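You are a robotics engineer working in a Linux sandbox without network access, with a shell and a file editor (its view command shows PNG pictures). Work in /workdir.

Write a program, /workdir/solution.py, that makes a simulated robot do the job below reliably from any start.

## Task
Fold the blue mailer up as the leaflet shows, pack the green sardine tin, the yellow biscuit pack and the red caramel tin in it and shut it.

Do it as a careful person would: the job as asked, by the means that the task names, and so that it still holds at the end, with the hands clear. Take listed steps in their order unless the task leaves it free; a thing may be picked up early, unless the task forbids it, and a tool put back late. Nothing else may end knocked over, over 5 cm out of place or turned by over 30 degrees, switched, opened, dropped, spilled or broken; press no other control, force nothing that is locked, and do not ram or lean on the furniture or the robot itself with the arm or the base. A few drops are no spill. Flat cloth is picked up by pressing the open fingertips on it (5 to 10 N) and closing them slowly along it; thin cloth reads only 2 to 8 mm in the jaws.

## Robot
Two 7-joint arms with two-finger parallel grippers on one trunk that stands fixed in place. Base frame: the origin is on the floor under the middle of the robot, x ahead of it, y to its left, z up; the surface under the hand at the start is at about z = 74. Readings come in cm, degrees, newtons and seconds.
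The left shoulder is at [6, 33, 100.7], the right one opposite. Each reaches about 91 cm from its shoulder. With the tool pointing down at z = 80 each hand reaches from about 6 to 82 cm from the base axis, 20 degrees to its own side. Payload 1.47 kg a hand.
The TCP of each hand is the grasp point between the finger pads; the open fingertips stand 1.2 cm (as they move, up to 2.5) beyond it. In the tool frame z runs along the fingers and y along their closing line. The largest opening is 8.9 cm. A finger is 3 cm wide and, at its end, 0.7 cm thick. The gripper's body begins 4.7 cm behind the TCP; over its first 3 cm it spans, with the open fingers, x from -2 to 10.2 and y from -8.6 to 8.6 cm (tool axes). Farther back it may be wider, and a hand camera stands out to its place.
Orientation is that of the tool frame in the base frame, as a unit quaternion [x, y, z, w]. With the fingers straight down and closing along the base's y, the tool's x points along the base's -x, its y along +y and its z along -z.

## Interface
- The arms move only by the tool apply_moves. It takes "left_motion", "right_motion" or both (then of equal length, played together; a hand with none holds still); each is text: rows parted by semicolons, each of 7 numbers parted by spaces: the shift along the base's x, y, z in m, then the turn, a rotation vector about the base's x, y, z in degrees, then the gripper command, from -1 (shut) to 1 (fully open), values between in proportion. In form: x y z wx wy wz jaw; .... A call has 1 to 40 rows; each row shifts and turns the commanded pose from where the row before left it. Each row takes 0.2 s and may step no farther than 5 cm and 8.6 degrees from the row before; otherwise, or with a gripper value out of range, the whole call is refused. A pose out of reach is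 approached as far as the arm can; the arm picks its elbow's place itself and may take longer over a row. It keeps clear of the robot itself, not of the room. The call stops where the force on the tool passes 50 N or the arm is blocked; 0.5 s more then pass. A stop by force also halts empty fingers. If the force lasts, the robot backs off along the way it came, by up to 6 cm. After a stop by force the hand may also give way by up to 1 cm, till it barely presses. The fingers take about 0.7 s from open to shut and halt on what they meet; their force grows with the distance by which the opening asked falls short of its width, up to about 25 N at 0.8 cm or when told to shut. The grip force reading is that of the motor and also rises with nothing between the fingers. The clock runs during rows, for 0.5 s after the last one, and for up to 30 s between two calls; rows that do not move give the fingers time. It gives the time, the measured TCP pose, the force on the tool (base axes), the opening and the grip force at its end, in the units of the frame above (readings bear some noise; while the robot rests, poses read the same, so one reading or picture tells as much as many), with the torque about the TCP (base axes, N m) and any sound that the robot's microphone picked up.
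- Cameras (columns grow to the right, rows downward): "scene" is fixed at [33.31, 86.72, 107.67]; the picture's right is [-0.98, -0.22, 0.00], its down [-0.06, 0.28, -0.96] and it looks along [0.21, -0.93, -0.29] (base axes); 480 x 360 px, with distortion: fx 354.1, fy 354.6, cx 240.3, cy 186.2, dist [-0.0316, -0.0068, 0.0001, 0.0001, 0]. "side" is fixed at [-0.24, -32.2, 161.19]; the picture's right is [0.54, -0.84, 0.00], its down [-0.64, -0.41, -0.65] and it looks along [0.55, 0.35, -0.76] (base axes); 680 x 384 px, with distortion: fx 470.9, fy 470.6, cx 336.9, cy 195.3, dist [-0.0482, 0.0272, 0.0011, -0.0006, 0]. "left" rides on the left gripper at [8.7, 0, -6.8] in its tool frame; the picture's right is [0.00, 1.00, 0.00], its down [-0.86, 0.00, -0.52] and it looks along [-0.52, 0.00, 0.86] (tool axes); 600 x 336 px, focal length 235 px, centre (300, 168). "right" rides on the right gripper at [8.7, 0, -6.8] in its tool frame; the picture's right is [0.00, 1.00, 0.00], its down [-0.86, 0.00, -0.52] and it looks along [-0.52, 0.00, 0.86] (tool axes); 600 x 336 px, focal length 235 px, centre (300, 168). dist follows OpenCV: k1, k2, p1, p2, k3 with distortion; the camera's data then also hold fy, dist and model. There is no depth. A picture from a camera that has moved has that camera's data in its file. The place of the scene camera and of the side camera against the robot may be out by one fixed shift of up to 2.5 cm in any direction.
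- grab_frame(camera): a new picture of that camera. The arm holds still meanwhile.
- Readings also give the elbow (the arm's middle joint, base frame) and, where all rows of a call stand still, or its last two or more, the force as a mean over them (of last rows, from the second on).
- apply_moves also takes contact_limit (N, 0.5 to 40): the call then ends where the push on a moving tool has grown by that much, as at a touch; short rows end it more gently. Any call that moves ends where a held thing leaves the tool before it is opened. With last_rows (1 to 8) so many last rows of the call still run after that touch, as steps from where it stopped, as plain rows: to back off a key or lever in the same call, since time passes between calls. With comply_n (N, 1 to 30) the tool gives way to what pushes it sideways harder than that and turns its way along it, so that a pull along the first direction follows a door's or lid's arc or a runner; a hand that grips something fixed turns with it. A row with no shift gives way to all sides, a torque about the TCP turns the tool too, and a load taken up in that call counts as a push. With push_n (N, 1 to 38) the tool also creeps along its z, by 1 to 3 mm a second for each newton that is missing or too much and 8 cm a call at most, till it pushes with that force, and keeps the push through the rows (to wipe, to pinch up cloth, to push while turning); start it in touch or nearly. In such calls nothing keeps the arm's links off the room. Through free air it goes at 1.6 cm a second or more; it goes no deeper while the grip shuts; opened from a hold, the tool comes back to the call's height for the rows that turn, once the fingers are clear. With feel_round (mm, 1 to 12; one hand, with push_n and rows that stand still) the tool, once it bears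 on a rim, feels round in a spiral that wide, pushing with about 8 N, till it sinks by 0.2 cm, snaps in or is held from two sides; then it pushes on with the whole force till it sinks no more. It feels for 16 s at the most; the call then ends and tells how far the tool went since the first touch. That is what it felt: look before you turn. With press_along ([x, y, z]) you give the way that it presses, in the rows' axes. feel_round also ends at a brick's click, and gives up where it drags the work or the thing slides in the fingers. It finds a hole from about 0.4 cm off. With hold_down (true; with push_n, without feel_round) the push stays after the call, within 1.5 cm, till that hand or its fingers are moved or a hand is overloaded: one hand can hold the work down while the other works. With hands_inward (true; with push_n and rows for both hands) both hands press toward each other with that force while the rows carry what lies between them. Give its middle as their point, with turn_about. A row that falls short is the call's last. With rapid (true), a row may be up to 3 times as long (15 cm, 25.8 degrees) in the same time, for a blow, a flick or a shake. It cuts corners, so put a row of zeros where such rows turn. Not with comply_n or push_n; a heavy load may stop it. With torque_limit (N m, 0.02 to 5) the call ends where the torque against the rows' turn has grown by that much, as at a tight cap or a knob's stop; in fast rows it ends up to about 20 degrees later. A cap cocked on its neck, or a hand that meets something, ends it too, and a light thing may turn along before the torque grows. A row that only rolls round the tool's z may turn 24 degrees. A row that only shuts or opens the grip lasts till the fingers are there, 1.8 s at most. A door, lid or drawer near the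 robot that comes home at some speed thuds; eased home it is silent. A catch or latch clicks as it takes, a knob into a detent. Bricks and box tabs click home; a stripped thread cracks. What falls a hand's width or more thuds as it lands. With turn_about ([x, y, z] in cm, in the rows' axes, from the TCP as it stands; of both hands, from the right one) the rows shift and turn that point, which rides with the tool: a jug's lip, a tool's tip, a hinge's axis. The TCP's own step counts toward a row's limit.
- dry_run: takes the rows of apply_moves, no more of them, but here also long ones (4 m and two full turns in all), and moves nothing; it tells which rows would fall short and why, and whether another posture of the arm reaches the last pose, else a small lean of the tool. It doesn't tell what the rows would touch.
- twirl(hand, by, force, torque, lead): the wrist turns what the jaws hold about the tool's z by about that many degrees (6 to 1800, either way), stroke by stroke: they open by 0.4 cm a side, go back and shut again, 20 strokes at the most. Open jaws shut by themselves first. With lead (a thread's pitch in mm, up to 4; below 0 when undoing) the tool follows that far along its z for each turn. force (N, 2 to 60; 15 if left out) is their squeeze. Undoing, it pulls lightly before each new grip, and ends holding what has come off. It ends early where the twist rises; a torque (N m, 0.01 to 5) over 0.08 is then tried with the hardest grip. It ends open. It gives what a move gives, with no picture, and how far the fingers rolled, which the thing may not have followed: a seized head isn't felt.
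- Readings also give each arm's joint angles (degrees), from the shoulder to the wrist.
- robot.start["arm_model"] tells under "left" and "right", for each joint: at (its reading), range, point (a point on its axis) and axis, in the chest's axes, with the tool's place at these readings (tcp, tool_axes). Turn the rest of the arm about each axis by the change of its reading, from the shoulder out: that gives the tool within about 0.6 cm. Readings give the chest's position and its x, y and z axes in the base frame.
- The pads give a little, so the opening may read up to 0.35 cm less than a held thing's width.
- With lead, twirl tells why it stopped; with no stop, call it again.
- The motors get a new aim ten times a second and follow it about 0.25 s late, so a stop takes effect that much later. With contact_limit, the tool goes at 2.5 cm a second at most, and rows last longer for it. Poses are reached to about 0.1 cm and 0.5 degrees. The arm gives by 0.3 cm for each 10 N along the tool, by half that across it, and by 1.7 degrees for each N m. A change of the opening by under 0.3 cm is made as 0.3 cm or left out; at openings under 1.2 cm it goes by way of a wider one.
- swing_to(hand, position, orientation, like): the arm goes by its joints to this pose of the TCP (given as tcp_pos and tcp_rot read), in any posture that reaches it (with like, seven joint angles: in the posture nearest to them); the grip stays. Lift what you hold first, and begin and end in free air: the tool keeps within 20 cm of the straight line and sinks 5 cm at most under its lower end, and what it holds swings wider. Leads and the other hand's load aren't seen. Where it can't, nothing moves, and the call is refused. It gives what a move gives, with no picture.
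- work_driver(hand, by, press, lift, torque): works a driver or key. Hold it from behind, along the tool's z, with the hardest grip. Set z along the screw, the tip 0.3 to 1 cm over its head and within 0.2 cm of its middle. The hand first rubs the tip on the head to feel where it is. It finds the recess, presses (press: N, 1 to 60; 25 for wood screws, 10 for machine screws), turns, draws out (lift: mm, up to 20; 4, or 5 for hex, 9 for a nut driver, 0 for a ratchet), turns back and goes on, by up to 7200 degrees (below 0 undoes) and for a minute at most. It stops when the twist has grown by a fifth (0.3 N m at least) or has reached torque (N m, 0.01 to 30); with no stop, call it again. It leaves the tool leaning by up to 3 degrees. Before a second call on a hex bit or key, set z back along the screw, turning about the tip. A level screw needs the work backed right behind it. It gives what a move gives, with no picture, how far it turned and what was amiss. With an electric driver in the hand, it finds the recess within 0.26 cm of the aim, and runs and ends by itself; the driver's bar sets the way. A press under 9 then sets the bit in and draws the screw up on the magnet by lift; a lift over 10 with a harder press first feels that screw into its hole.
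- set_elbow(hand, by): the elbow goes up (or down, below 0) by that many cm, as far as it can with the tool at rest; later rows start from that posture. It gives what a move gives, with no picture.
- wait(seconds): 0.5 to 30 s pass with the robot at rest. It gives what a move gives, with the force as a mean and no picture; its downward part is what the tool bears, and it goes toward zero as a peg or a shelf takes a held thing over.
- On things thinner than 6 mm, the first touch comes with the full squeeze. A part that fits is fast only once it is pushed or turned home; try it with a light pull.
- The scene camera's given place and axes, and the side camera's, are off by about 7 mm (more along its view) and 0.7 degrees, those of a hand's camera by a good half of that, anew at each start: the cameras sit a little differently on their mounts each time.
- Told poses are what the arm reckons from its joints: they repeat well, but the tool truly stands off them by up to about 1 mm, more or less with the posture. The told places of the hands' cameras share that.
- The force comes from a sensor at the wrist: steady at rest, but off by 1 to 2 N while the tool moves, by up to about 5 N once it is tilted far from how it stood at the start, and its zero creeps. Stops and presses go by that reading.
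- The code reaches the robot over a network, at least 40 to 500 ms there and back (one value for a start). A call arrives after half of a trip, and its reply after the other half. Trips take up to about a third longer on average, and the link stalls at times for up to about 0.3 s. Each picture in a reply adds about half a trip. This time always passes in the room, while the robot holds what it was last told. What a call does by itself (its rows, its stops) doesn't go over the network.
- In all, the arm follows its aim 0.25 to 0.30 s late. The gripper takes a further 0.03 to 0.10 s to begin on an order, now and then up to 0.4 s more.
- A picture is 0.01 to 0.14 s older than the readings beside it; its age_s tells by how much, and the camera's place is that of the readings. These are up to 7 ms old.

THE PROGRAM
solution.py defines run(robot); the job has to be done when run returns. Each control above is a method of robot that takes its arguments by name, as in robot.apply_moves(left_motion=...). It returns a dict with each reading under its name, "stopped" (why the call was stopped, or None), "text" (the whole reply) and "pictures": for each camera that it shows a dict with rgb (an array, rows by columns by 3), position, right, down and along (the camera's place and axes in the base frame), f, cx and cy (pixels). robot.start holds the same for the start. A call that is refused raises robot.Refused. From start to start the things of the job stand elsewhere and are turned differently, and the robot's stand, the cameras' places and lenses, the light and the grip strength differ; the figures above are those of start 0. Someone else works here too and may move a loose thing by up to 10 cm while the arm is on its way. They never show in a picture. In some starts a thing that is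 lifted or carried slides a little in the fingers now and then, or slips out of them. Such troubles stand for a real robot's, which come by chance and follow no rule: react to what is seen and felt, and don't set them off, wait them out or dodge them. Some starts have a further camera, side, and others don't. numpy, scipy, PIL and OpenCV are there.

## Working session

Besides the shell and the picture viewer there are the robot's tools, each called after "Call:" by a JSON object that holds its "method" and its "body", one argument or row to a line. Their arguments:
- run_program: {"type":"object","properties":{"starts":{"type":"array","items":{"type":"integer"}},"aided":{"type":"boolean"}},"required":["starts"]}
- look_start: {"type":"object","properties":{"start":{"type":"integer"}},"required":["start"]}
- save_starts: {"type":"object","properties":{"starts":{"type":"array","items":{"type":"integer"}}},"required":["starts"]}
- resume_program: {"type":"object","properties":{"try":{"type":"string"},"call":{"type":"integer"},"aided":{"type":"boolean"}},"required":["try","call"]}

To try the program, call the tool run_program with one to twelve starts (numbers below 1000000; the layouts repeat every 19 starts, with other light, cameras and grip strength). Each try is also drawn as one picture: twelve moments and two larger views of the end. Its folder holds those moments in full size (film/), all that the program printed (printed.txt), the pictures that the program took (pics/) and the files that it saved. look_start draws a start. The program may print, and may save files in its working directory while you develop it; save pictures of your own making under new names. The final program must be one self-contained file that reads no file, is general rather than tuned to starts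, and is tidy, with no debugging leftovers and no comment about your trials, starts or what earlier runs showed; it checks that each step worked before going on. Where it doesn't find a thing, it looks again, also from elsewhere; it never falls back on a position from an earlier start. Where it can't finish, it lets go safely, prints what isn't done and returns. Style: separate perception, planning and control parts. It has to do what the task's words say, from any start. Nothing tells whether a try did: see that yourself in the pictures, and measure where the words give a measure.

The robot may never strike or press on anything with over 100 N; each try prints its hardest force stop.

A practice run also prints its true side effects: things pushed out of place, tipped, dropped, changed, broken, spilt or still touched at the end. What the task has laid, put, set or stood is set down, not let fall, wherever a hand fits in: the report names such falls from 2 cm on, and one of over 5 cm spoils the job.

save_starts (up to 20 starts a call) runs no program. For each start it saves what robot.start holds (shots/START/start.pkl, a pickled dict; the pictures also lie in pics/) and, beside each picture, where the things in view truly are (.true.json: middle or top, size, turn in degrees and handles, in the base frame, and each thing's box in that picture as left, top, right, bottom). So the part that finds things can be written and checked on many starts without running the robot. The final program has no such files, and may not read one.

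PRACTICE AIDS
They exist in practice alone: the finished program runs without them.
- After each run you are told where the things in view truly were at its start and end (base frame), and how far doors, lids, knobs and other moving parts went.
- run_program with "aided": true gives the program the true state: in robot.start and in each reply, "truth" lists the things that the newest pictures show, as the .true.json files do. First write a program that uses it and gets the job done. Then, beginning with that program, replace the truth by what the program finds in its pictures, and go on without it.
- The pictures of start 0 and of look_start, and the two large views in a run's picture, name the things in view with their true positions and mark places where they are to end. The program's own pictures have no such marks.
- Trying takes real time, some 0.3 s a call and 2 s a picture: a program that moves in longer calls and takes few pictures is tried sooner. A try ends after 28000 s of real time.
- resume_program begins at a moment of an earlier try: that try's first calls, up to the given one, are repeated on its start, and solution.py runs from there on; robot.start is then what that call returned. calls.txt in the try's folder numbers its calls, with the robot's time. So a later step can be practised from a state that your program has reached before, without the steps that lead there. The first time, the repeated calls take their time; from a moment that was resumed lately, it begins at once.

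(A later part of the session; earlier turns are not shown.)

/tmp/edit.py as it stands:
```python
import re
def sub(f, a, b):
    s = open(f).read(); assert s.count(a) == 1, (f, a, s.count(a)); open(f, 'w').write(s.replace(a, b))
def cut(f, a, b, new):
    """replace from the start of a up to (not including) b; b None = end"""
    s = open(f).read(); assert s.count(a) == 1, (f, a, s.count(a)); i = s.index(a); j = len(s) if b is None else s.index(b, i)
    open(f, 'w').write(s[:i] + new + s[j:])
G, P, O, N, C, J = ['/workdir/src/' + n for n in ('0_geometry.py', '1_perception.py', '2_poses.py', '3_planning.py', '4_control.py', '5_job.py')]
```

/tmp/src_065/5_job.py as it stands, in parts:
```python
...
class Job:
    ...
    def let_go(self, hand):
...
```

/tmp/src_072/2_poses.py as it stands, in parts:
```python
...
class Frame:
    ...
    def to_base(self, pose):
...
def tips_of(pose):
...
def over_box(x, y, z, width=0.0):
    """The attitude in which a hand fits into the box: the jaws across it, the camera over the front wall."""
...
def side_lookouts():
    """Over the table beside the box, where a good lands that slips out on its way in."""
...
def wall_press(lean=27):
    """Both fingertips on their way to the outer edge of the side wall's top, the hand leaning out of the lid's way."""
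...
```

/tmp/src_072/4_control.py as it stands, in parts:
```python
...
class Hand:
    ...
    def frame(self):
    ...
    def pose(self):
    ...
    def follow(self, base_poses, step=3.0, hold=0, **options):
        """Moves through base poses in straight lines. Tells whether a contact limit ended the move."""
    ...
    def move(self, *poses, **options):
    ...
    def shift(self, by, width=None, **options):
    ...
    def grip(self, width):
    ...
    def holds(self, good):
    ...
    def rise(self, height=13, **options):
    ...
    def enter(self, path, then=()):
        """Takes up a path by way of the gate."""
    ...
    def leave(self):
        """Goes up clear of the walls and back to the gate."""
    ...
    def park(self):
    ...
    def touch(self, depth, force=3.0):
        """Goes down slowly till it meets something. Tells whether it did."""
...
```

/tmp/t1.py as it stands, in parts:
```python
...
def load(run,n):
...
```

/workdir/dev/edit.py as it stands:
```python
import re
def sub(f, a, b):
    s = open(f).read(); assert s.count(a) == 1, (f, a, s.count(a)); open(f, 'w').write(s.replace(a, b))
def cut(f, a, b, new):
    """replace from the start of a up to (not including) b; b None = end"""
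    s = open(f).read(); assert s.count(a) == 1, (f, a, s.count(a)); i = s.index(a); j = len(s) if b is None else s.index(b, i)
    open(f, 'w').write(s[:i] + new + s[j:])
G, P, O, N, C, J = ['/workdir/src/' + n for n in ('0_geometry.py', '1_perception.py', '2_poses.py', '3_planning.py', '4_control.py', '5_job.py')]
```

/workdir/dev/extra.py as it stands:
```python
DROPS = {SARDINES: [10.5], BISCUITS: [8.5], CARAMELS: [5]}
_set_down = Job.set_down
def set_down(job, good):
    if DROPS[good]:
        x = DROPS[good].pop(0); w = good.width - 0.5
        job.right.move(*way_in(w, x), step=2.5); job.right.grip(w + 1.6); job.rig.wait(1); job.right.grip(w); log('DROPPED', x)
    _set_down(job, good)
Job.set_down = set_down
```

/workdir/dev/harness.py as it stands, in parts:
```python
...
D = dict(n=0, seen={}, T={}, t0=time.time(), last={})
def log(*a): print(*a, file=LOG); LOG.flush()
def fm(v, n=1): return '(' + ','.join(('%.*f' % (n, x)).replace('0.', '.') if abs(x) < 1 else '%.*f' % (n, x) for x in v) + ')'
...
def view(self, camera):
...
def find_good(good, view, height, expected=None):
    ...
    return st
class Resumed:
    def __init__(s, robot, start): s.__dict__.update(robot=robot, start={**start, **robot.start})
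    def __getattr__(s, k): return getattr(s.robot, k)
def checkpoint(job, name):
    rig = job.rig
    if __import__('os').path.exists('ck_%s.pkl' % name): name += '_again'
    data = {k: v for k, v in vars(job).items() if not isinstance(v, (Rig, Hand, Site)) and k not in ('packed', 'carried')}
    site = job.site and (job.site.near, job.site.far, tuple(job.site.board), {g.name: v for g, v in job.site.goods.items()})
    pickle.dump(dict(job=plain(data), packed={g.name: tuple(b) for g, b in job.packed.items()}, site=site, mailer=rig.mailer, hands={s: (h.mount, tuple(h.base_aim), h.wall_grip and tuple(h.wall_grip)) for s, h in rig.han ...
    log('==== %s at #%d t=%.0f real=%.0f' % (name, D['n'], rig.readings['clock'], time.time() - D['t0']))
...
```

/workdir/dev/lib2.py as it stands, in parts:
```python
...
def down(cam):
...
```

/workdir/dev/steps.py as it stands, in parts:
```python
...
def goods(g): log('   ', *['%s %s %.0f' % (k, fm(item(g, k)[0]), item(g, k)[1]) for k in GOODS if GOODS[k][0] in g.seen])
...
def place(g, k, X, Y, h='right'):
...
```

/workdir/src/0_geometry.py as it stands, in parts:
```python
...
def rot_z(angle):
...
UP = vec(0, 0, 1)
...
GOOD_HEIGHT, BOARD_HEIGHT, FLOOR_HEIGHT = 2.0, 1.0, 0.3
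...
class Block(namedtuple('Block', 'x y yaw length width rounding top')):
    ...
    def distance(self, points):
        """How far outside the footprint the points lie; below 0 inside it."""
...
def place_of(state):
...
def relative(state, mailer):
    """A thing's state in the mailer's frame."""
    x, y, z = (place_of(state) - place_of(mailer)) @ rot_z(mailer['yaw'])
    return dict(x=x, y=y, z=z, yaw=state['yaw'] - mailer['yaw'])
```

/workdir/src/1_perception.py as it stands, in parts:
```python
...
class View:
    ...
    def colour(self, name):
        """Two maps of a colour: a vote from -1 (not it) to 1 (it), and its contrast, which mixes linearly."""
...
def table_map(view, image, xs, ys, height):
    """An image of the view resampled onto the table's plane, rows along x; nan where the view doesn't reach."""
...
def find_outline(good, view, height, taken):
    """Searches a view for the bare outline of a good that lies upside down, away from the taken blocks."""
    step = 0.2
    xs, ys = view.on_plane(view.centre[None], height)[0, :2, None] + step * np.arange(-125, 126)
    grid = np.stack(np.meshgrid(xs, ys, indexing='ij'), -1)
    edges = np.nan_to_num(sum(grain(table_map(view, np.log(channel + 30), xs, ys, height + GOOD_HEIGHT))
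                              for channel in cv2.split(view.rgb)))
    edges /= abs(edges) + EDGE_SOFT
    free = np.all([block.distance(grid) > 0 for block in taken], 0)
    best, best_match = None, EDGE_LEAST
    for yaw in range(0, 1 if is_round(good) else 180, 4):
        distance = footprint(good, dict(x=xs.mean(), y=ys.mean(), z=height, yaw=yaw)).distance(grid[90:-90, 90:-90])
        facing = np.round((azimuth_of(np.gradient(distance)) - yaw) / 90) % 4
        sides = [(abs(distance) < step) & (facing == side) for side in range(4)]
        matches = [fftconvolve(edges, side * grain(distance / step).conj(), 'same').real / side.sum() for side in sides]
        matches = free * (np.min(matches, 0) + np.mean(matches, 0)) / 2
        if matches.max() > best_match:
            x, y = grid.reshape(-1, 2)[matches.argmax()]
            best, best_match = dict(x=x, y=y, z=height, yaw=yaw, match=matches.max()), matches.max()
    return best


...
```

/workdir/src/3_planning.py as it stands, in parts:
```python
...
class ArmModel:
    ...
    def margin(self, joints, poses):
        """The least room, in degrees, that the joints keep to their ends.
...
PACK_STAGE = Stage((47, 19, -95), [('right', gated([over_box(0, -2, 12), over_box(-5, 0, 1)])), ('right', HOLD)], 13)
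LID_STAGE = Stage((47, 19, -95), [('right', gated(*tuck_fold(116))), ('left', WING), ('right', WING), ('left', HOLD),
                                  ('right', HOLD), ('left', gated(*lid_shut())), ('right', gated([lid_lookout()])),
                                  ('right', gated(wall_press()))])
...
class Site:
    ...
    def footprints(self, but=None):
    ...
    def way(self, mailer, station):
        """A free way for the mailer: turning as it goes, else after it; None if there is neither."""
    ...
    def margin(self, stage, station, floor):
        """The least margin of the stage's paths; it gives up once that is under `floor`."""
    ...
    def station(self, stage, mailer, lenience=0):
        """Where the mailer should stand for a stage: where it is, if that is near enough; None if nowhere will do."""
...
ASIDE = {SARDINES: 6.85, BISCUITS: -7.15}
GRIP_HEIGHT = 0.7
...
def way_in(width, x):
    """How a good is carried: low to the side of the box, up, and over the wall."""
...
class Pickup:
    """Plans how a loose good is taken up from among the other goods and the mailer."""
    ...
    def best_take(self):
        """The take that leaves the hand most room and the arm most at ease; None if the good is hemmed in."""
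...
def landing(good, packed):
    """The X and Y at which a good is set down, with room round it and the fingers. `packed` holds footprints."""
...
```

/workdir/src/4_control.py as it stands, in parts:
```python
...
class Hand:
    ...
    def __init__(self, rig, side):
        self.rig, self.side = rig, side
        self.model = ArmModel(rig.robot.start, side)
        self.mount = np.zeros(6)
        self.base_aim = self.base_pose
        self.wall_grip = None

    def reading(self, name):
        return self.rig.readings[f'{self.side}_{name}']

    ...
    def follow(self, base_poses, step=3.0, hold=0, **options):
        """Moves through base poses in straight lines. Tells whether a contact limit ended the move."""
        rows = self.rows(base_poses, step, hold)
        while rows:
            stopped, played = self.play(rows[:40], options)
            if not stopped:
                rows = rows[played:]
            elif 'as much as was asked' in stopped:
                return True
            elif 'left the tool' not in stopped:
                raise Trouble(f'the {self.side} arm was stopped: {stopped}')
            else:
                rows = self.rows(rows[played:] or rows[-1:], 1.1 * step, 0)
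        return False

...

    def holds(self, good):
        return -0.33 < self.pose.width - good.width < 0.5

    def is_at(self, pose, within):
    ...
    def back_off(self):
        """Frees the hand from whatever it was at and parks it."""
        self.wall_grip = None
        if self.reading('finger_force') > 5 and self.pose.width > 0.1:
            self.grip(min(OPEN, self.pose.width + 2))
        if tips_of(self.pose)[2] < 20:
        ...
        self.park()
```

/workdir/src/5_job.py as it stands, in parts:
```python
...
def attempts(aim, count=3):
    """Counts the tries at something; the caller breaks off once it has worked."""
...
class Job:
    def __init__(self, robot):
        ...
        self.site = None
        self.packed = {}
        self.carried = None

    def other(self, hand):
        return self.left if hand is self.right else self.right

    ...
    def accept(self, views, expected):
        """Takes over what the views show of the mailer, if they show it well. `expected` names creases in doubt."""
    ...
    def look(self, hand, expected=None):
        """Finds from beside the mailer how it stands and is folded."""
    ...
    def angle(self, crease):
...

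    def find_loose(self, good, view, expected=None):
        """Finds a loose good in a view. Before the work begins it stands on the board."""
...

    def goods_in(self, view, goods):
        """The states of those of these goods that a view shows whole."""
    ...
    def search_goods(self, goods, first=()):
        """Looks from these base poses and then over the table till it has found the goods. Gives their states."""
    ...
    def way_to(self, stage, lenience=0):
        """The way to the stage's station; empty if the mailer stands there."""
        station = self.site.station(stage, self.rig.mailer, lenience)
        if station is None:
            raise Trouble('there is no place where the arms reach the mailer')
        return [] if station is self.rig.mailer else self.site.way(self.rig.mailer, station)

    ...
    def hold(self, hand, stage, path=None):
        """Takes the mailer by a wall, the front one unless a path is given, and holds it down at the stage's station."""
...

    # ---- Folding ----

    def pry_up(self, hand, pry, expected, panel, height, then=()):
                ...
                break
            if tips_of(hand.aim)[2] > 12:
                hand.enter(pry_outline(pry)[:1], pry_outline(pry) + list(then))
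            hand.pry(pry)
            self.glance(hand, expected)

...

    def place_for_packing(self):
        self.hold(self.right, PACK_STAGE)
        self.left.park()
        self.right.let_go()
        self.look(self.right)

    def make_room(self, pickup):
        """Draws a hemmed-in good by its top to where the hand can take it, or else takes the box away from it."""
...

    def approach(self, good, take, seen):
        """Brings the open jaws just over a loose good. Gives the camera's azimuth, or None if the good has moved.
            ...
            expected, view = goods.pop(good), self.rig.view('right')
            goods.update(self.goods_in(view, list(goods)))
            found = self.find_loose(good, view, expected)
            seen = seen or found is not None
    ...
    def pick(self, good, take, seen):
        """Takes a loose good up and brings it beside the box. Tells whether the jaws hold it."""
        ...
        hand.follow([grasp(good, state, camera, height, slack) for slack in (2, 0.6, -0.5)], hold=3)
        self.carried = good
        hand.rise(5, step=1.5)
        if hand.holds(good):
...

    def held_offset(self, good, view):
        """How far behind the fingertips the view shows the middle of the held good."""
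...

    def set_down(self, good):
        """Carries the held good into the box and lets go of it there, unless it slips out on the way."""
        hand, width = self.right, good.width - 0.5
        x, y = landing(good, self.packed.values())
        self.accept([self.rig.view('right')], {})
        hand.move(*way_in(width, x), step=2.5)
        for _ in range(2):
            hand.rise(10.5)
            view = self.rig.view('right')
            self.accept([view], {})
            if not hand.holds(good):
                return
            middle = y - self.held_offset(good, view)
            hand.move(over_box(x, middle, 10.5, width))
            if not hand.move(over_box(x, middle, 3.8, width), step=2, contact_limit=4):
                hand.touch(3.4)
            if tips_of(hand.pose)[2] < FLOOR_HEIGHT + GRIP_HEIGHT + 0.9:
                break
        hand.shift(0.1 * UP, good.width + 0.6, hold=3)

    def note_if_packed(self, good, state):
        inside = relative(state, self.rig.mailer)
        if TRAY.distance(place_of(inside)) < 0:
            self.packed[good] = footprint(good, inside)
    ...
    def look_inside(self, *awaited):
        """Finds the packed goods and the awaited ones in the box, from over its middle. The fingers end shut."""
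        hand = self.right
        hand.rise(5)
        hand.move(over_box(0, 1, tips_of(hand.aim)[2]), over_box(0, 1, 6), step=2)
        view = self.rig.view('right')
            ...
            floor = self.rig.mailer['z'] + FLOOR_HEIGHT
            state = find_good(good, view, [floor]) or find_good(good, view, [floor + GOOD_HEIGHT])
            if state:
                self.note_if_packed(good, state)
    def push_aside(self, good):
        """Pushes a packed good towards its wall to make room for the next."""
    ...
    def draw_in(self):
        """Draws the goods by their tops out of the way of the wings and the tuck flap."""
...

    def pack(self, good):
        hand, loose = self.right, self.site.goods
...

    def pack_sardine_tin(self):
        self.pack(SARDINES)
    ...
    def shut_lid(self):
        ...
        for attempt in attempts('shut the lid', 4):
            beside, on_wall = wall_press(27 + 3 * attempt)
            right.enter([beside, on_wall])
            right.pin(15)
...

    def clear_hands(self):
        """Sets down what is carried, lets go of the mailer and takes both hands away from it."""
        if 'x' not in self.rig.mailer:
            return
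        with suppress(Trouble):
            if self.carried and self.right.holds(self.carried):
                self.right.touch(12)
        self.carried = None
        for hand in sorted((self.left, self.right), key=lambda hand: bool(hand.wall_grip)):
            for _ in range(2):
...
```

```bash
cd /workdir; python3 - <<'E'
exec(open('/workdir/dev/edit.py').read())
sub(P,"abs(edges) + EDGE_SOFT","abs(edges) + 0.004")
sub(P,"    free = np.all([block.distance(grid) > 0 for block in taken], 0)\n    best, best_match = None, EDGE_LEAST","""    off_mailer = table_map(view, view.colour('blue')[0], xs, ys, height + GOOD_HEIGHT) < -0.5
    free = np.all([off_mailer] + [block.distance(grid) > 0 for block in taken], 0)
    best, best_match = None, 0.5""")
sub(P,", match=matches.max())",")")
sub(G,"""    return dict(x=x, y=y, z=z, yaw=state['yaw'] - mailer['yaw'])
""","""    return dict(x=x, y=y, z=z, yaw=state['yaw'] - mailer['yaw'])


def in_base(block, mailer):
    \"\"\"A footprint of the mailer's frame in the base frame.\"\"\"
    x, y, top = place_of(mailer) + rot_z(mailer['yaw']) @ (block.x, block.y, block.top)
    return block._replace(x=x, y=y, yaw=block.yaw + mailer['yaw'], top=top)
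""")
sub(J,"        self.packed = {}\n","        self.packed = {}\n        self.tumbled = set()\n")
cut(J,"    def find_loose(","    def goods_in(",'''    def find_tumbled(self, good, view, height):
        """Finds a good by its outline, if it is one that may lie upside down."""
        if good not in self.tumbled:
            return None
        packed = [in_base(block, self.rig.mailer) for other, block in self.packed.items() if other is not good]
        return find_outline(good, view, height, self.site.footprints(but=good) + packed)

    def find_loose(self, good, view, expected=None):
        """Finds a loose good in a view. Before the work begins it stands on the board."""
        table = self.rig.mailer['z']
        levels = [table + BOARD_HEIGHT, table] if self.site else [table + BOARD_HEIGHT]
        state = find_good(good, view, levels, expected) or self.find_tumbled(good, view, table)
        if state and self.site and state['z'] not in self.site.levels(state):
            levels = self.site.levels(state)
            state = find_good(good, view, levels, state) or self.find_tumbled(good, view, levels[0])
        return state

''')
sub(J,"            goods.update(self.goods_in(view, list(goods)))\n","            goods.update({} if self.tumbled else self.goods_in(view, list(goods)))\n")
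sub(J,"""            state = find_good(good, view, [floor]) or find_good(good, view, [floor + GOOD_HEIGHT])
""","""            state = (find_good(good, view, [floor]) or find_good(good, view, [floor + GOOD_HEIGHT])
                     or self.find_tumbled(good, view, floor))
""")
sub(J,"""        hand.rise(5)
        hand.move(over_box(0, 1, tips_of""","""        if tips_of(hand.aim)[2] > 12:
            hand.enter([over_box(0, 1, 13)])
        hand.rise(5)
        hand.move(over_box(0, 1, tips_of""")
cut(J,"    def pack(self, good):","    def pack_sardine_tin(",'''    def recover(self, good):
        """Finds a good that was moved or has slipped out. If its colour shows nowhere, it has tumbled over."""
        beside = [self.right.frame.to_base(pose) for pose in side_lookouts()]
        try:
            state = self.search_goods([good], beside)[good]
        except Trouble:
            self.tumbled.add(good)
            self.look_inside(good)
            if good in self.packed:
                return
            self.right.leave()
            state = self.search_goods([good], beside)[good]
        self.site.goods[good] = state
        self.note_if_packed(good, state)

    def bring_in(self, good, just_seen):
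        """One try at getting a loose good into the box."""
        pickup = Pickup(good, self.site, self.rig.mailer)
        take = pickup.best_take()
        if take is None:
            self.make_room(pickup)
        elif self.pick(good, take, just_seen):
            self.set_down(good)
            self.look_inside(good)
            if good not in self.packed:
                self.right.leave()
        else:
            self.right.grip(good.width + 2)
        self.carried = None

    def pack(self, good):
        for _ in attempts(f'pack the {good.name}', 12):
            if good in self.packed:
                break
            self.right.rise()
            lost = good not in self.site.goods
            if lost:
                self.recover(good)
            if good not in self.packed:
                self.bring_in(good, lost)
        if tips_of(self.right.aim)[2] > 12:
            self.look_inside()
        if good in ASIDE:
            self.push_aside(good)
        else:
            self.draw_in()
        self.right.leave()

''')
sub(J,"def approach(self, good, take, seen):","def approach(self, good, take, seen):")
sub(J,"""                self.right.touch(12)
""","""                self.right.touch(12)
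                self.right.touch(12)
""") if 0 else None
s=open('dev/harness.py').read()
s=s.replace("k not in ('packed', 'carried')","k not in ('packed', 'carried', 'tumbled')")
s=s.replace("class Resumed:","""_outline = find_outline
def find_outline(good, view, height, taken):
    st = _outline(good, view, height, taken); r = st and relative(st, D['rig'].mailer)
    log('   outline#%d' % D['n'], r and fm([r['x'], r['y'], r['yaw'] % 180])); return st
class Resumed:""")
open('dev/harness.py','w').write(s)
E
sed -i 's/BISCUITS: \[8.5\], CARAMELS: \[5\]/BISCUITS: [10.6], CARAMELS: [9.5]/' dev/extra.py; ./B none 072_start32 pack_sardine_tin
```

```text
runs/072_start32
==== pack_sardine_tin at #258 t=591 real=1387
```

Call:
{"method": "resume_program", "body": {
  "try": "072_start32",
  "call": 258,
  "aided": true
}}

```text
start 32: the program ran to its end; ended at 716 s after 99 calls; force stops 0; side effects: none; picture: runs/075_start32/film.png
truly, at the start (base frame, cm): blue mailer middle [39.9, 15.7, 74.1], turned -86.0 degrees; green sardine tin middle [55.2, -25.9, 76.0], turned 120.0 degrees; blue mailer inside top [40.3, 15.7, 74.3], turned -86.0 degrees; yellow biscuit pack middle [47.0, -30.7, 76.0], turned 120.0 degrees; red caramel tin middle [38.9, -35.3, 76.0], turned 120.0 degrees; blue mailer right back ear middle [51.1, 2.9, 74.1], turned to 0.0 degrees (shut 90.0, open 0.0); blue mailer right outer wall middle [40.9, 1.1, 74.1], turned to 0.0 degrees (shut 90.0, open 0.0); blue mailer right wall top middle [41.2, -3.0, 74.1], turned to 0.0 degrees (shut 90.0, open 0.0); blue mailer back wall middle [50.3, 16.4, 74.1], turned to -0.0 degrees (shut 90.0, open 0.0); blue mailer right inner wall middle [41.5, -7.0, 74.1], turned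 to 0.0 degrees (shut 90.0, open 0.0); blue mailer right lid wing middle [61.4, 4.6, 74.1], turned to 0.0 degrees (shut 90.0, open 0.0); blue mailer right front ear middle [30.6, 1.5, 74.1], turned to -0.0 degrees (shut 90.0, open 0.0); goods board middle [46.5, -30.9, 74.5], turned 120.0 degrees; blue mailer lid middle [60.5, 17.1, 74.1], turned to -0.0 degrees (shut 90.0, open 0.0); blue mailer front wall middle [29.5, 14.9, 74.1], turned to 0.0 degrees (shut 90.0, open 0.0); blue mailer left back ear middle [49.2, 29.8, 74.1], turned to 0.0 degrees (shut 90.0, open 0.0)
truly, at the end (base frame, cm): blue mailer middle [50.2, 24.3, 74.1], turned -108.0 degrees; green sardine tin middle [49.9, 22.3, 75.3], turned 162.0 degrees; blue mailer inside top [50.6, 24.2, 74.3], turned -108.0 degrees; yellow biscuit pack middle [47.0, -30.7, 76.0], turned 120.0 degrees; red caramel tin middle [38.9, -35.3, 76.0], turned 120.0 degrees; blue mailer lid middle [56.9, 22.2, 88.1], turned to -1.2 degrees (shut 90.0, open 0.0); blue mailer tuck flap middle [57.2, 22.1, 98.0], turned to -0.9 degrees (shut 90.0, open 0.0); blue mailer right lid wing middle [53.1, 10.3, 88.2], turned to 0.1 degrees (shut 90.0, open 0.0); blue mailer right wall top middle [47.0, 14.3, 81.7], turned to 86.6 degrees (shut 90.0, open 0.0); blue mailer back wall middle [56.6, 22.3, 77.9], turned to 89.3 degrees (shut 90.0, open 0.0); blue mailer front wall middle [43.9, 26.3, 77.9], turned to 90.7 degrees (shut 90.0, open 0.0); blue mailer left lid wing middle [60.7, 34.1, 88.2], turned to -1.2 degrees (shut 90.0, open 0.0); blue mailer left wall top middle [53.4, 34.3, 81.7], turned to 79.2 degrees (shut 90.0, open 0.0); blue mailer right inner wall middle [47.2, 14.7, 78.0], turned to 92.8 degrees (shut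 90.0, open 0.0); blue mailer right outer wall middle [46.9, 14.0, 77.9], turned to 89.6 degrees (shut 90.0, open 0.0); blue mailer left inner wall middle [53.3, 34.0, 78.1], turned to 100.1 degrees (shut 90.0, open 0.0)
truly, parts that move: blue mailer right back ear turns from 90 (shut) to 0 (open) degrees: 0 at the start, 0 to 0 on the way, 0 at the end; blue mailer right outer wall turns from 90 (shut) to 0 (open) degrees: 0 at the start, 0 to 89.7 on the way, 89.6 at the end; blue mailer right wall top turns from 90 (shut) to 0 (open) degrees: 0 at the start, 0 to 86.8 on the way, 86.6 at the end; blue mailer back wall turns from 90 (shut) to 0 (open) degrees: -0 at the start, -0 to 89.5 on the way, 89.3 at the end; blue mailer right inner wall turns from 90 (shut) to 0 (open) degrees: 0 at the start, 0 to 92.8 on the way, 92.8 at the end; blue mailer right lid wing turns from 90 (shut) to 0 (open) degrees: 0 at the start, -0.1 to 0.1 on the way, 0.1 at the end; blue mailer right front ear turns from 90 (shut) to 0 (open) degrees: -0 at the start, -0 to 89.6 on the way, 89.6 at the end; blue mailer lid turns from 90 (shut) to 0 (open) degrees: -0 at the start, -1.2 to -0 on the way, -1.2 at the end
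Setback: the right arm cannot reach.
Setback: the right arm cannot reach.
Setback: the right arm cannot reach.
Setback: the right arm cannot reach.
Not done: pack sardine tin, pack biscuit pack, pack caramel tin, fold lid flaps, shut lid
```

```bash
cd /workdir; ./V 075_start32 269 318 190 | cut -c1-190
```

```text
#269 pick r:(24.1,-5.1,5.1) f(1,0,-1) w5.60 | sar(24.1,-5.1,5.6) y90 t0 
#270 bring_ r:(10.6,-2.6,10.6) f(1,0,-1) w5.60 | sar(10.6,-2.5,11.0) y90 t0 
#271 bring_ r:(10.6,-2.6,10.8) f(1,0,0) w6.75 | sar(10.6,-2.5,8.8) y90 t4 
#272 bring_
#273 bring_ r:(10.6,-2.6,10.5) f(1,0,0) w5.15
DROPPED 10.5
 fit#274 0.65 n59 err(-.20,.04) -0.1 rt 80/87 ri 101/93 (0.1s)
#275 set_do r:(2.2,-2.5,10.5) f(1,0,0) w5.15 | box(49.7,24.1,74.4) y-110 t0 sar(16.4,-2.4,1.0) y92 t0 
#276 set_do r:(2.2,-2.6,10.4) f(1,0,0) w5.15 | box(50.2,24.3,74.1) y-107 t0 
#277 pic | rfe=90
 fit#277 0.79 n88 err(-.25,.02) 0.1 rt 80/87 ri 101/93 (0.2s)
#278 look_i r:(8.6,-3.5,10.5) f(1,0,0) w5.15
#279 look_i r:(1.3,.3,10.5) f(1,1,0) w0.00 | !! right hand REACH: row 5 (row 5: the arm is stretched; short by 1.4 cm and 2.0 degrees)
TROUBLE the right arm cannot reach
#283 clear_ l:(31.3,-22.6,24.8) f(0,0,0) w4.00
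#284 clear_ l:(32.1,-22.9,24.8) f(0,0,0) q[-38,-9,-4,119,-1,70,49]
#285 clear_ r:(1.4,.2,11.7) f(1,0,0) w0.00 | !! right hand REACH: row 2 (row 2: the arm is stretched; short by 1.4 cm and 0.0 degrees)
#286 clear_ r:(1.8,.2,13.0) f(1,0,0) w0.00 | !! right hand REACH: row 2 (row 2: the arm is stretched; short by 1.4 cm and 0.0 degrees)
 fit#288 0.77 n226 err(-.09,-.03) -0.1 rt 79/87 ri 101/93 (0.2s)
#289 look l:(22.0,-8.0,24.8) f(0,0,0) q[-20,-4,1,114,0,70,128]
 fit#290 0.85 n114 err(-.05,.09) -0.0 L 44/-0 rt 80/87 ri 101/93 (0.2s)
#291 look r:(22.0,-8.0,24.8) f(1,0,0) q[49,2,3,107,0,71,-125]
 fit#292 0.79 n156 err(-.13,.08) -0.2 L 2/-0 rt 80/87 ri 101/93 (0.2s)
==== pack_sardine_tin_again at #292 t=636 real=53
#293 pack r:(22.1,-8.0,24.8) f(1,0,0) w0.00
#294 search r:(24.0,-10.0,22.8) f(1,0,0) q[50,-2,4,114,0,67,-109]
 good#295 sar err(-.15,-.03,.00) 0
#296 approa r:(22.2,-.4,9.8) f(1,0,0) q[43,17,2,114,0,50,-132]
#297 approa r:(22.2,-.4,11.0) f(1,0,0) w8.68
 good#298 bis MISS
 good#298 car MISS
 good#298 sar err(-.12,-.02,.00) -1
#299 approa r:(22.2,-.4,3.3) f(1,0,0) w7.67
 good#300 bis MISS
 good#300 car MISS
 good#300 sar err(-.01,.01,.00) 0
#301 approa r:(22.4,-.4,3.3) f(1,1,0) w7.67
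#302 pick r:(22.3,-.3,.0) f(1,0,1) w7.67 | !! r13 TOUCH
#303 pick r:(22.3,-.3,.8) f(1,0,-1) w5.60 | sar(22.4,-.3,1.4) y105 t0 
#304 pick r:(22.4,-.3,5.1) f(1,0,-1) w5.60 | sar(22.3,-.2,5.7) y105 t0 
#305 pick r:(24.1,-5.0,5.1) f(1,0,-1) w5.60 | sar(24.1,-4.9,5.7) y91 t0 
 fit#306 0.46 n17 err(-.20,.02) -0.2 rt 80/87 ri 101/93 (0.2s)
#307 set_do r:(2.0,-2.5,10.5) f(1,0,-1) w5.60 | sar(2.0,-2.5,11.1) y91 t0 
#308 set_do r:(2.0,-2.5,10.6) f(1,0,-1) w5.60
 fit#309 0.85 n102 err(.01,-.02) -0.1 rt 80/87 ri 101/93 (0.1s)
 good#309 sar err(-.08,.14,-.32) -0
#310 set_do r:(1.9,.1,10.5) f(1,0,0) w5.60 | sar(2.0,.2,11.2) y90 t0 
#311 set_do r:(2.1,.3,3.8) f(1,0,-1) w5.60 | sar(2.0,.3,4.4) y90 t0 
#312 set_do r:(2.0,.2,.6) f(1,0,2) w5.60 | sar(2.0,.3,1.3) y90 t0 
#313 set_do r:(2.0,.3,.7) f(1,0,0) w6.25
#314 look_i r:(2.0,.2,5.0) f(1,0,0) w6.25
#315 look_i r:(.4,.9,4.9) f(1,0,0) w0.00 | !! right hand REACH: row 2 (row 2: the arm is stretched; short by 0.4 cm and 0.0 degrees)
 fit#316 0.91 n69 err(.03,-.04) -0.0 rt 81/87 ri 101/93 (0.1s)
 good#316 sar err(-.09,-.06,.00) 0
#317 push_a r:(.3,.8,4.9) f(2,0,0) w0.00 | !! right hand REACH: row 1 (row 1: the arm is stretched; short by 1.5 cm and 0.0 degrees)
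TROUBLE the right arm cannot reach
```

```bash
cd /workdir; python3 - <<'E'
exec(open('/workdir/dev/edit.py').read())
sub(C,"        self.wall_grip = None\n\n    def reading","        self.wall_grip = None\n        self.load = None\n\n    def reading")
sub(C,'''Tells whether a contact limit ended the move."""''','''Tells whether a contact limit or the loss of a load ended the move."""''')
sub(C,"""            elif 'as much as was asked' in stopped:
""","""            elif 'as much as was asked' in stopped or 'left the tool' in stopped and self.load:
""")
sub(C,"""    def holds(self, good):
        return -0.33 < self.pose.width - good.width < 0.5
""","""    def has_load(self):
        \"\"\"Whether the jaws still hold the good that they took.\"\"\"
        if self.load and not -0.33 < self.pose.width - self.load.width < 0.5:
            self.load = None
        return self.load is not None
""")
sub(C,"""        \"\"\"Frees the hand from whatever it was at and parks it.\"\"\"
        self.wall_grip = None
""","""        \"\"\"Sets down what the hand carries, frees it from whatever it was at and parks it.\"\"\"
        carrying, self.load, self.wall_grip = self.has_load(), None, None
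        for _ in range(2 * carrying):
            self.touch(12)
""")
sub(J,"        self.carried = None\n\n    def other","\n    def other")
sub(J,"        self.tumbled = set()\n\n\n","        self.tumbled = set()\n\n") if "self.tumbled = set()\n\n\n" in open(J).read() else None
cut(J,"        self.carried = good\n","    def held_offset(",'''        hand.load = good
        hand.rise(5, step=1.5)
        if hand.has_load():
            hand.follow(take.detour + [hand.frame.to_base(way_in(good.width - 0.5, 0)[0])], step=2.5)
        return hand.has_load()

''')
cut(J,"    def set_down(","    def note_if_packed(",'''    def set_down(self, good):
        """Carries the held good into the box and lets go of it there, unless it slips out on the way."""
        hand, width = self.right, good.width - 0.5
        x, y = landing(good, self.packed.values())
        self.accept([self.rig.view('right')], {})
        hand.move(*way_in(width, x), step=2.5)
        for _ in range(2):
            hand.rise(10.5)
            view = self.rig.view('right')
            self.accept([view], {})
            if not hand.has_load():
                hand.rise(15)
                return
            middle = y - self.held_offset(good, view)
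            hand.move(over_box(x, middle, 10.5, width))
            if not hand.move(over_box(x, middle, 3.8, width), step=2, contact_limit=4):
                hand.touch(3.4)
            if tips_of(hand.pose)[2] < FLOOR_HEIGHT + GRIP_HEIGHT + 0.9:
                break
        hand.load = None
        hand.shift(0.1 * UP, good.width + 0.6, hold=3)

''')
sub(J,"            self.right.grip(good.width + 2)\n        self.carried = None\n","            self.right.grip(good.width + 2)\n")
cut(J,"    def clear_hands(self):","        for hand in sorted(",'''    def clear_hands(self):
        """Takes both hands away from the work, the one that holds the mailer last."""
        if 'x' not in self.rig.mailer:
            return
''')
sub(J,"""        station = self.site.station(stage, self.rig.mailer, lenience)
""","""        station = self.site.station(stage, self.rig.mailer, lenience)
        if station is None and stage.aloof:
            return self.way_to(stage._replace(aloof=0))
""")
cut(J,"    def place_for_packing(self):","    def make_room(",'''    def place_for_packing(self):
        self.place(PACK_STAGE)

''')
sub(J,"    # ---- Folding ----",'''    def place(self, stage):
        self.hold(self.right, stage)
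        self.left.park()
        self.right.let_go()
        self.look(self.right)

    def keep_in_reach(self, stage):
        """Puts the mailer back if it has been pushed out of the arms' reach."""
        if self.site.margin(stage, self.rig.mailer, -3) < -3:
            self.place(stage)

    # ---- Folding ----''')
sub(J,"""            self.right.rise()
            lost = good not in self.site.goods
            if lost:
                self.recover(good)
            if good not in self.packed:
                self.bring_in(good, lost)
        if tips_of(self.right.aim)[2] > 12:
""","""            self.right.rise()
            lost = good not in self.site.goods
            if lost:
                self.recover(good)
            if good not in self.packed:
                self.keep_in_reach(PACK_STAGE)
                self.bring_in(good, lost)
        if tips_of(self.right.aim)[2] > 12:
            self.keep_in_reach(PACK_STAGE)
""")
sub(J,"""            beside, on_wall = wall_press(27 + 3 * attempt)
""","""            if self.angle('lid') < 15:
                self.keep_in_reach(LID_STAGE)
            beside, on_wall = wall_press(27 + 3 * attempt)
""")
s=open('dev/extra.py').read()
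s=s.replace("log('DROPPED', x)\n","log('DROPPED', x)\n        job.right.has_load(); job.accept([job.rig.view('right')], {}); job.right.rise(15); return\n").replace("SARDINES: [10.5]","SARDINES: [11.3]")
open('dev/extra.py','w').write(s)
E
grep -n "carried\b\|\.holds" src/*.py; sed -n '/^class Job/,/def other/p' src/5_job.py; ./B none 072_start32 pack_sardine_tin
```

```text
src/3_planning.py:270:    """How a good is carried: low to the side of the box, up, and over the wall."""
class Job:
    def __init__(self, robot):
        self.rig = Rig(robot)
        self.left, self.right = self.rig.hands['left'], self.rig.hands['right']
        self.site = None
        self.packed = {}
        self.tumbled = set()

    def other(self, hand):
runs/072_start32
==== pack_sardine_tin at #258 t=591 real=1387
```

Call:
{"method": "resume_program", "body": {
  "try": "072_start32",
  "call": 258,
  "aided": true
}}

```text
start 32: the program ran to its end; ended at 1144 s after 292 calls; force stops 0; side effects: none; picture: runs/076_start32/film.png
truly, at the start (base frame, cm): blue mailer middle [39.9, 15.7, 74.1], turned -86.0 degrees; green sardine tin middle [55.2, -25.9, 76.0], turned 120.0 degrees; blue mailer inside top [40.3, 15.7, 74.3], turned -86.0 degrees; yellow biscuit pack middle [47.0, -30.7, 76.0], turned 120.0 degrees; red caramel tin middle [38.9, -35.3, 76.0], turned 120.0 degrees; blue mailer right back ear middle [51.1, 2.9, 74.1], turned to 0.0 degrees (shut 90.0, open 0.0); blue mailer right outer wall middle [40.9, 1.1, 74.1], turned to 0.0 degrees (shut 90.0, open 0.0); blue mailer right wall top middle [41.2, -3.0, 74.1], turned to 0.0 degrees (shut 90.0, open 0.0); blue mailer back wall middle [50.3, 16.4, 74.1], turned to -0.0 degrees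 (shut 90.0, open 0.0); blue mailer right inner wall middle [41.5, -7.0, 74.1], turned to 0.0 degrees (shut 90.0, open 0.0); blue mailer right lid wing middle [61.4, 4.6, 74.1], turned to 0.0 degrees (shut 90.0, open 0.0); blue mailer right front ear middle [30.6, 1.5, 74.1], turned to -0.0 degrees (shut 90.0, open 0.0); goods board middle [46.5, -30.9, 74.5], turned 120.0 degrees; blue mailer lid middle [60.5, 17.1, 74.1], turned to -0.0 degrees (shut 90.0, open 0.0); blue mailer front wall middle [29.5, 14.9, 74.1], turned to 0.0 degrees (shut 90.0, open 0.0); blue mailer left back ear middle [49.2, 29.8, 74.1], turned to 0.0 degrees (shut 90.0, open 0.0)
truly, at the end (base frame, cm): blue mailer middle [47.3, 19.1, 74.1], turned -97.0 degrees; green sardine tin middle [47.6, 13.5, 75.3], turned 173.0 degrees; blue mailer inside top [47.7, 19.1, 74.3], turned -97.0 degrees; yellow biscuit pack middle [48.2, 24.8, 75.3], turned 172.0 degrees; red caramel tin middle [49.0, 19.4, 75.3], turned 140.0 degrees; goods board middle [46.5, -30.9, 74.5], turned 120.0 degrees; blue mailer right wall top middle [46.1, 8.7, 81.7], turned to 86.4 degrees (shut 90.0, open 0.0); blue mailer left wall top middle [48.6, 29.6, 81.7], turned to 78.7 degrees (shut 90.0, open 0.0); blue mailer right outer wall middle [46.1, 8.4, 77.9], turned to 89.7 degrees (shut 90.0, open 0.0); blue mailer right inner wall middle [46.2, 9.1, 78.0], turned to 93.0 degrees (shut 90.0, open 0.0); blue mailer right lid wing middle [46.2, 9.6, 78.7], turned to 91.3 degrees (shut 90.0, open 0.0); blue mailer left outer wall middle [48.6, 29.9, 77.9], turned to 89.7 degrees (shut 90.0, open 0.0); blue mailer left inner wall middle [48.5, 29.2, 78.1], turned to 100.7 degrees (shut 90.0, open 0.0); blue mailer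 left lid wing middle [48.5, 28.7, 78.7], turned to 92.0 degrees (shut 90.0, open 0.0)
truly, parts that move: blue mailer right back ear turns from 90 (shut) to 0 (open) degrees: 0 at the start, 0 to 0 on the way, 0 at the end; blue mailer right outer wall turns from 90 (shut) to 0 (open) degrees: 0 at the start, 0 to 89.7 on the way, 89.7 at the end; blue mailer right wall top turns from 90 (shut) to 0 (open) degrees: 0 at the start, 0 to 86.8 on the way, 86.4 at the end; blue mailer back wall turns from 90 (shut) to 0 (open) degrees: -0 at the start, -0 to 91 on the way, 91 at the end; blue mailer right inner wall turns from 90 (shut) to 0 (open) degrees: 0 at the start, 0 to 93 on the way, 93 at the end; blue mailer right lid wing turns from 90 (shut) to 0 (open) degrees: 0 at the start, -15.4 to 162.7 on the way, 91.3 at the end; blue mailer right front ear turns from 90 (shut) to 0 (open) degrees: -0 at the start, -0 to 89.6 on the way, 89.6 at the end; blue mailer lid turns from 90 (shut) to 0 (open) degrees: -0 at the start, -6.7 to 90.3 on the way, 90.3 at the end
The mailer is folded, packed and shut.
```

```bash
cd /workdir; ./V 076_start32 269 485 150 | grep -E "DROP|outline|make_r|station|bring_.*\||pick.*TOUCH|set_do.*TOUCH|draw_i.*\||push_a.*\||====|TROUBLE|REACH" | cut -c1-140
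```

```text
#270 bring_ r:(11.4,-2.5,10.5) f(2,0,-1) w5.60 | sar(11.4,-2.4,10.7) y90 t0 
DROPPED 11.3
 outline#302 None
 outline#306 (21.1,-1.6,75.4)
#307 make_r r:(21.1,-1.6,15.4) f(1,0,0) q[41,7,-1,117,0,56,-110]
#308 make_r r:(21.1,-1.5,3.5) f(1,0,0) w0.00
#309 make_r r:(21.1,-1.5,2.0) f(1,0,1) w0.00 | sar(21.1,-1.3,1.0) y75 t180 !! r7 TOUCH
#310 make_r r:(22.3,-3.3,2.0) f(1,1,4) w0.00 | sar(22.4,-3.1,1.0) y75 t180 
 outline#314 (22.3,-3.2,75.4)
 outline#316 (22.3,-3.5,75.4)
#318 pick r:(22.2,-3.5,.0) f(1,-1,4) w7.12 | !! r13 TOUCH
#328 set_do r:(2.1,.4,.5) f(1,0,0) w5.60 | sar(2.1,.8,1.3) y90 t180 !! r12 TOUCH
 outline#332 None
 outline#337 (1.9,1.2,91.4)
 outline#342 None
#345 push_a r:(2.7,1.3,1.1) f(1,0,0) w0.00 | sar(6.8,.9,1.3) y89 t180 
 outline#349 (6.6,.6,91.4)
==== pack_biscuit_pack at #351 t=757 real=205
#359 pick r:(49.0,4.3,1.0) f(1,0,1) w7.00 | !! r13 TOUCH
#363 bring_ r:(10.7,-2.6,10.6) f(1,0,0) w4.88 | bis(10.7,-2.0,11.1) y89 t0 
DROPPED 10.6
 outline#373 (6.8,.8,91.5)
#379 make_r r:(16.0,-1.9,15.5) f(2,0,1) q[42,13,2,109,0,58,135]
#380 make_r r:(16.0,-2.0,3.5) f(1,0,0) w0.00
#381 make_r r:(15.9,-2.0,2.0) f(1,0,2) w0.00 | bis(16.5,-1.8,1.0) y91 t180 !! r8 TOUCH
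#382 make_r r:(21.1,-2.8,2.0) f(0,1,4) w0.00 | bis(21.3,-2.6,1.0) y97 t180 
#390 pick r:(21.4,-2.8,.0) f(2,0,1) w7.00 | !! r13 TOUCH
#400 set_do r:(-1.8,.0,.8) f(1,0,1) w4.88 | bis(-1.8,.1,1.3) y90 t180 !! r12 TOUCH
 outline#404 (6.6,.8,87.5)
#407 push_a r:(-3.3,.1,1.0) f(2,0,0) w0.00 | bis(-7.2,.3,1.3) y90 t180 
==== pack_caramel_tin at #413 t=867 real=347
#421 pick r:(54.9,-3.1,1.0) f(2,0,1) w7.53 | !! r13 TOUCH
#425 bring_ r:(20.4,-3.9,10.5) f(2,0,0) w4.95 | car(22.8,-4.7,1.0) y61 t0 !! r5 LEFT
DROPPED 9.5
#447 pick r:(22.7,-4.8,.0) f(1,0,1) w7.53 | !! r13 TOUCH
#457 set_do r:(-.4,1.3,.7) f(1,0,1) w5.47 | car(-.4,1.6,1.3) y56 t0 !! r12 TOUCH
#463 draw_i r:(-6.8,.1,2.4) f(1,0,1) w0.00 | !! r7 TOUCH
#464 draw_i r:(-5.5,-.0,2.4) f(-1,0,5) w0.00 | bis(-6.3,.3,1.3) y86 t180 
 outline#467 (6.7,.7,91.5)
#469 draw_i r:(6.9,.7,2.4) f(2,0,1) w0.00 | !! r6 TOUCH
#470 draw_i r:(5.6,.8,2.4) f(3,0,5) w0.00 | sar(5.6,.9,1.3) y89 t180 
 outline#473 (5.4,.7,87.5)
#475 draw_i r:(-6.2,.0,2.4) f(1,0,1) w0.00 | !! r7 TOUCH
#476 draw_i r:(-5.5,.0,2.4) f(-1,0,4) w0.00 | bis(-5.9,.3,1.3) y88 t180 
 outline#479 (5.4,.8,91.5)
==== fold_lid_flaps at #481 t=973 real=487
```

```bash
cd /workdir; ls; ls dev; cat B; wc -l src/*.py
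```

```text
B
L
S
V
X
dev
geo_truth.py
ls_truth.py
pics
runs
shots
solution.py
src
start0
colstats.py
data.py
edges.pkl
edit.py
env.py
errs.py
extra.py
goods.py
harness.py
ik1.py
kin.py
lib0.py
lib1.py
lib2.py
plan.py
rect.py
show.py
steps.py
takes.py
topdown.py
truth.py
#!/bin/bash
# B [until] [run step] : development build
cd /workdir
R=None; [ -n "$2" ] && R="('$(ls -d /workdir/runs/$2)', '$3')"
{ cat src/*.py dev/truth.py dev/harness.py; [ -f dev/extra.py ] && cat dev/extra.py; echo "UNTIL = '$1'"; echo "RESUME = $R"; } > solution.py
python3 -c "import ast;ast.parse(open('/workdir/solution.py').read())"
[ -n "$2" ] && { ls -d runs/$2; grep "==== $3" runs/$2/log.txt; }
true
   206 src/0_geometry.py
   351 src/1_perception.py
   291 src/2_poses.py
   379 src/3_planning.py
   269 src/4_control.py
   672 src/5_job.py
  2168 total
```

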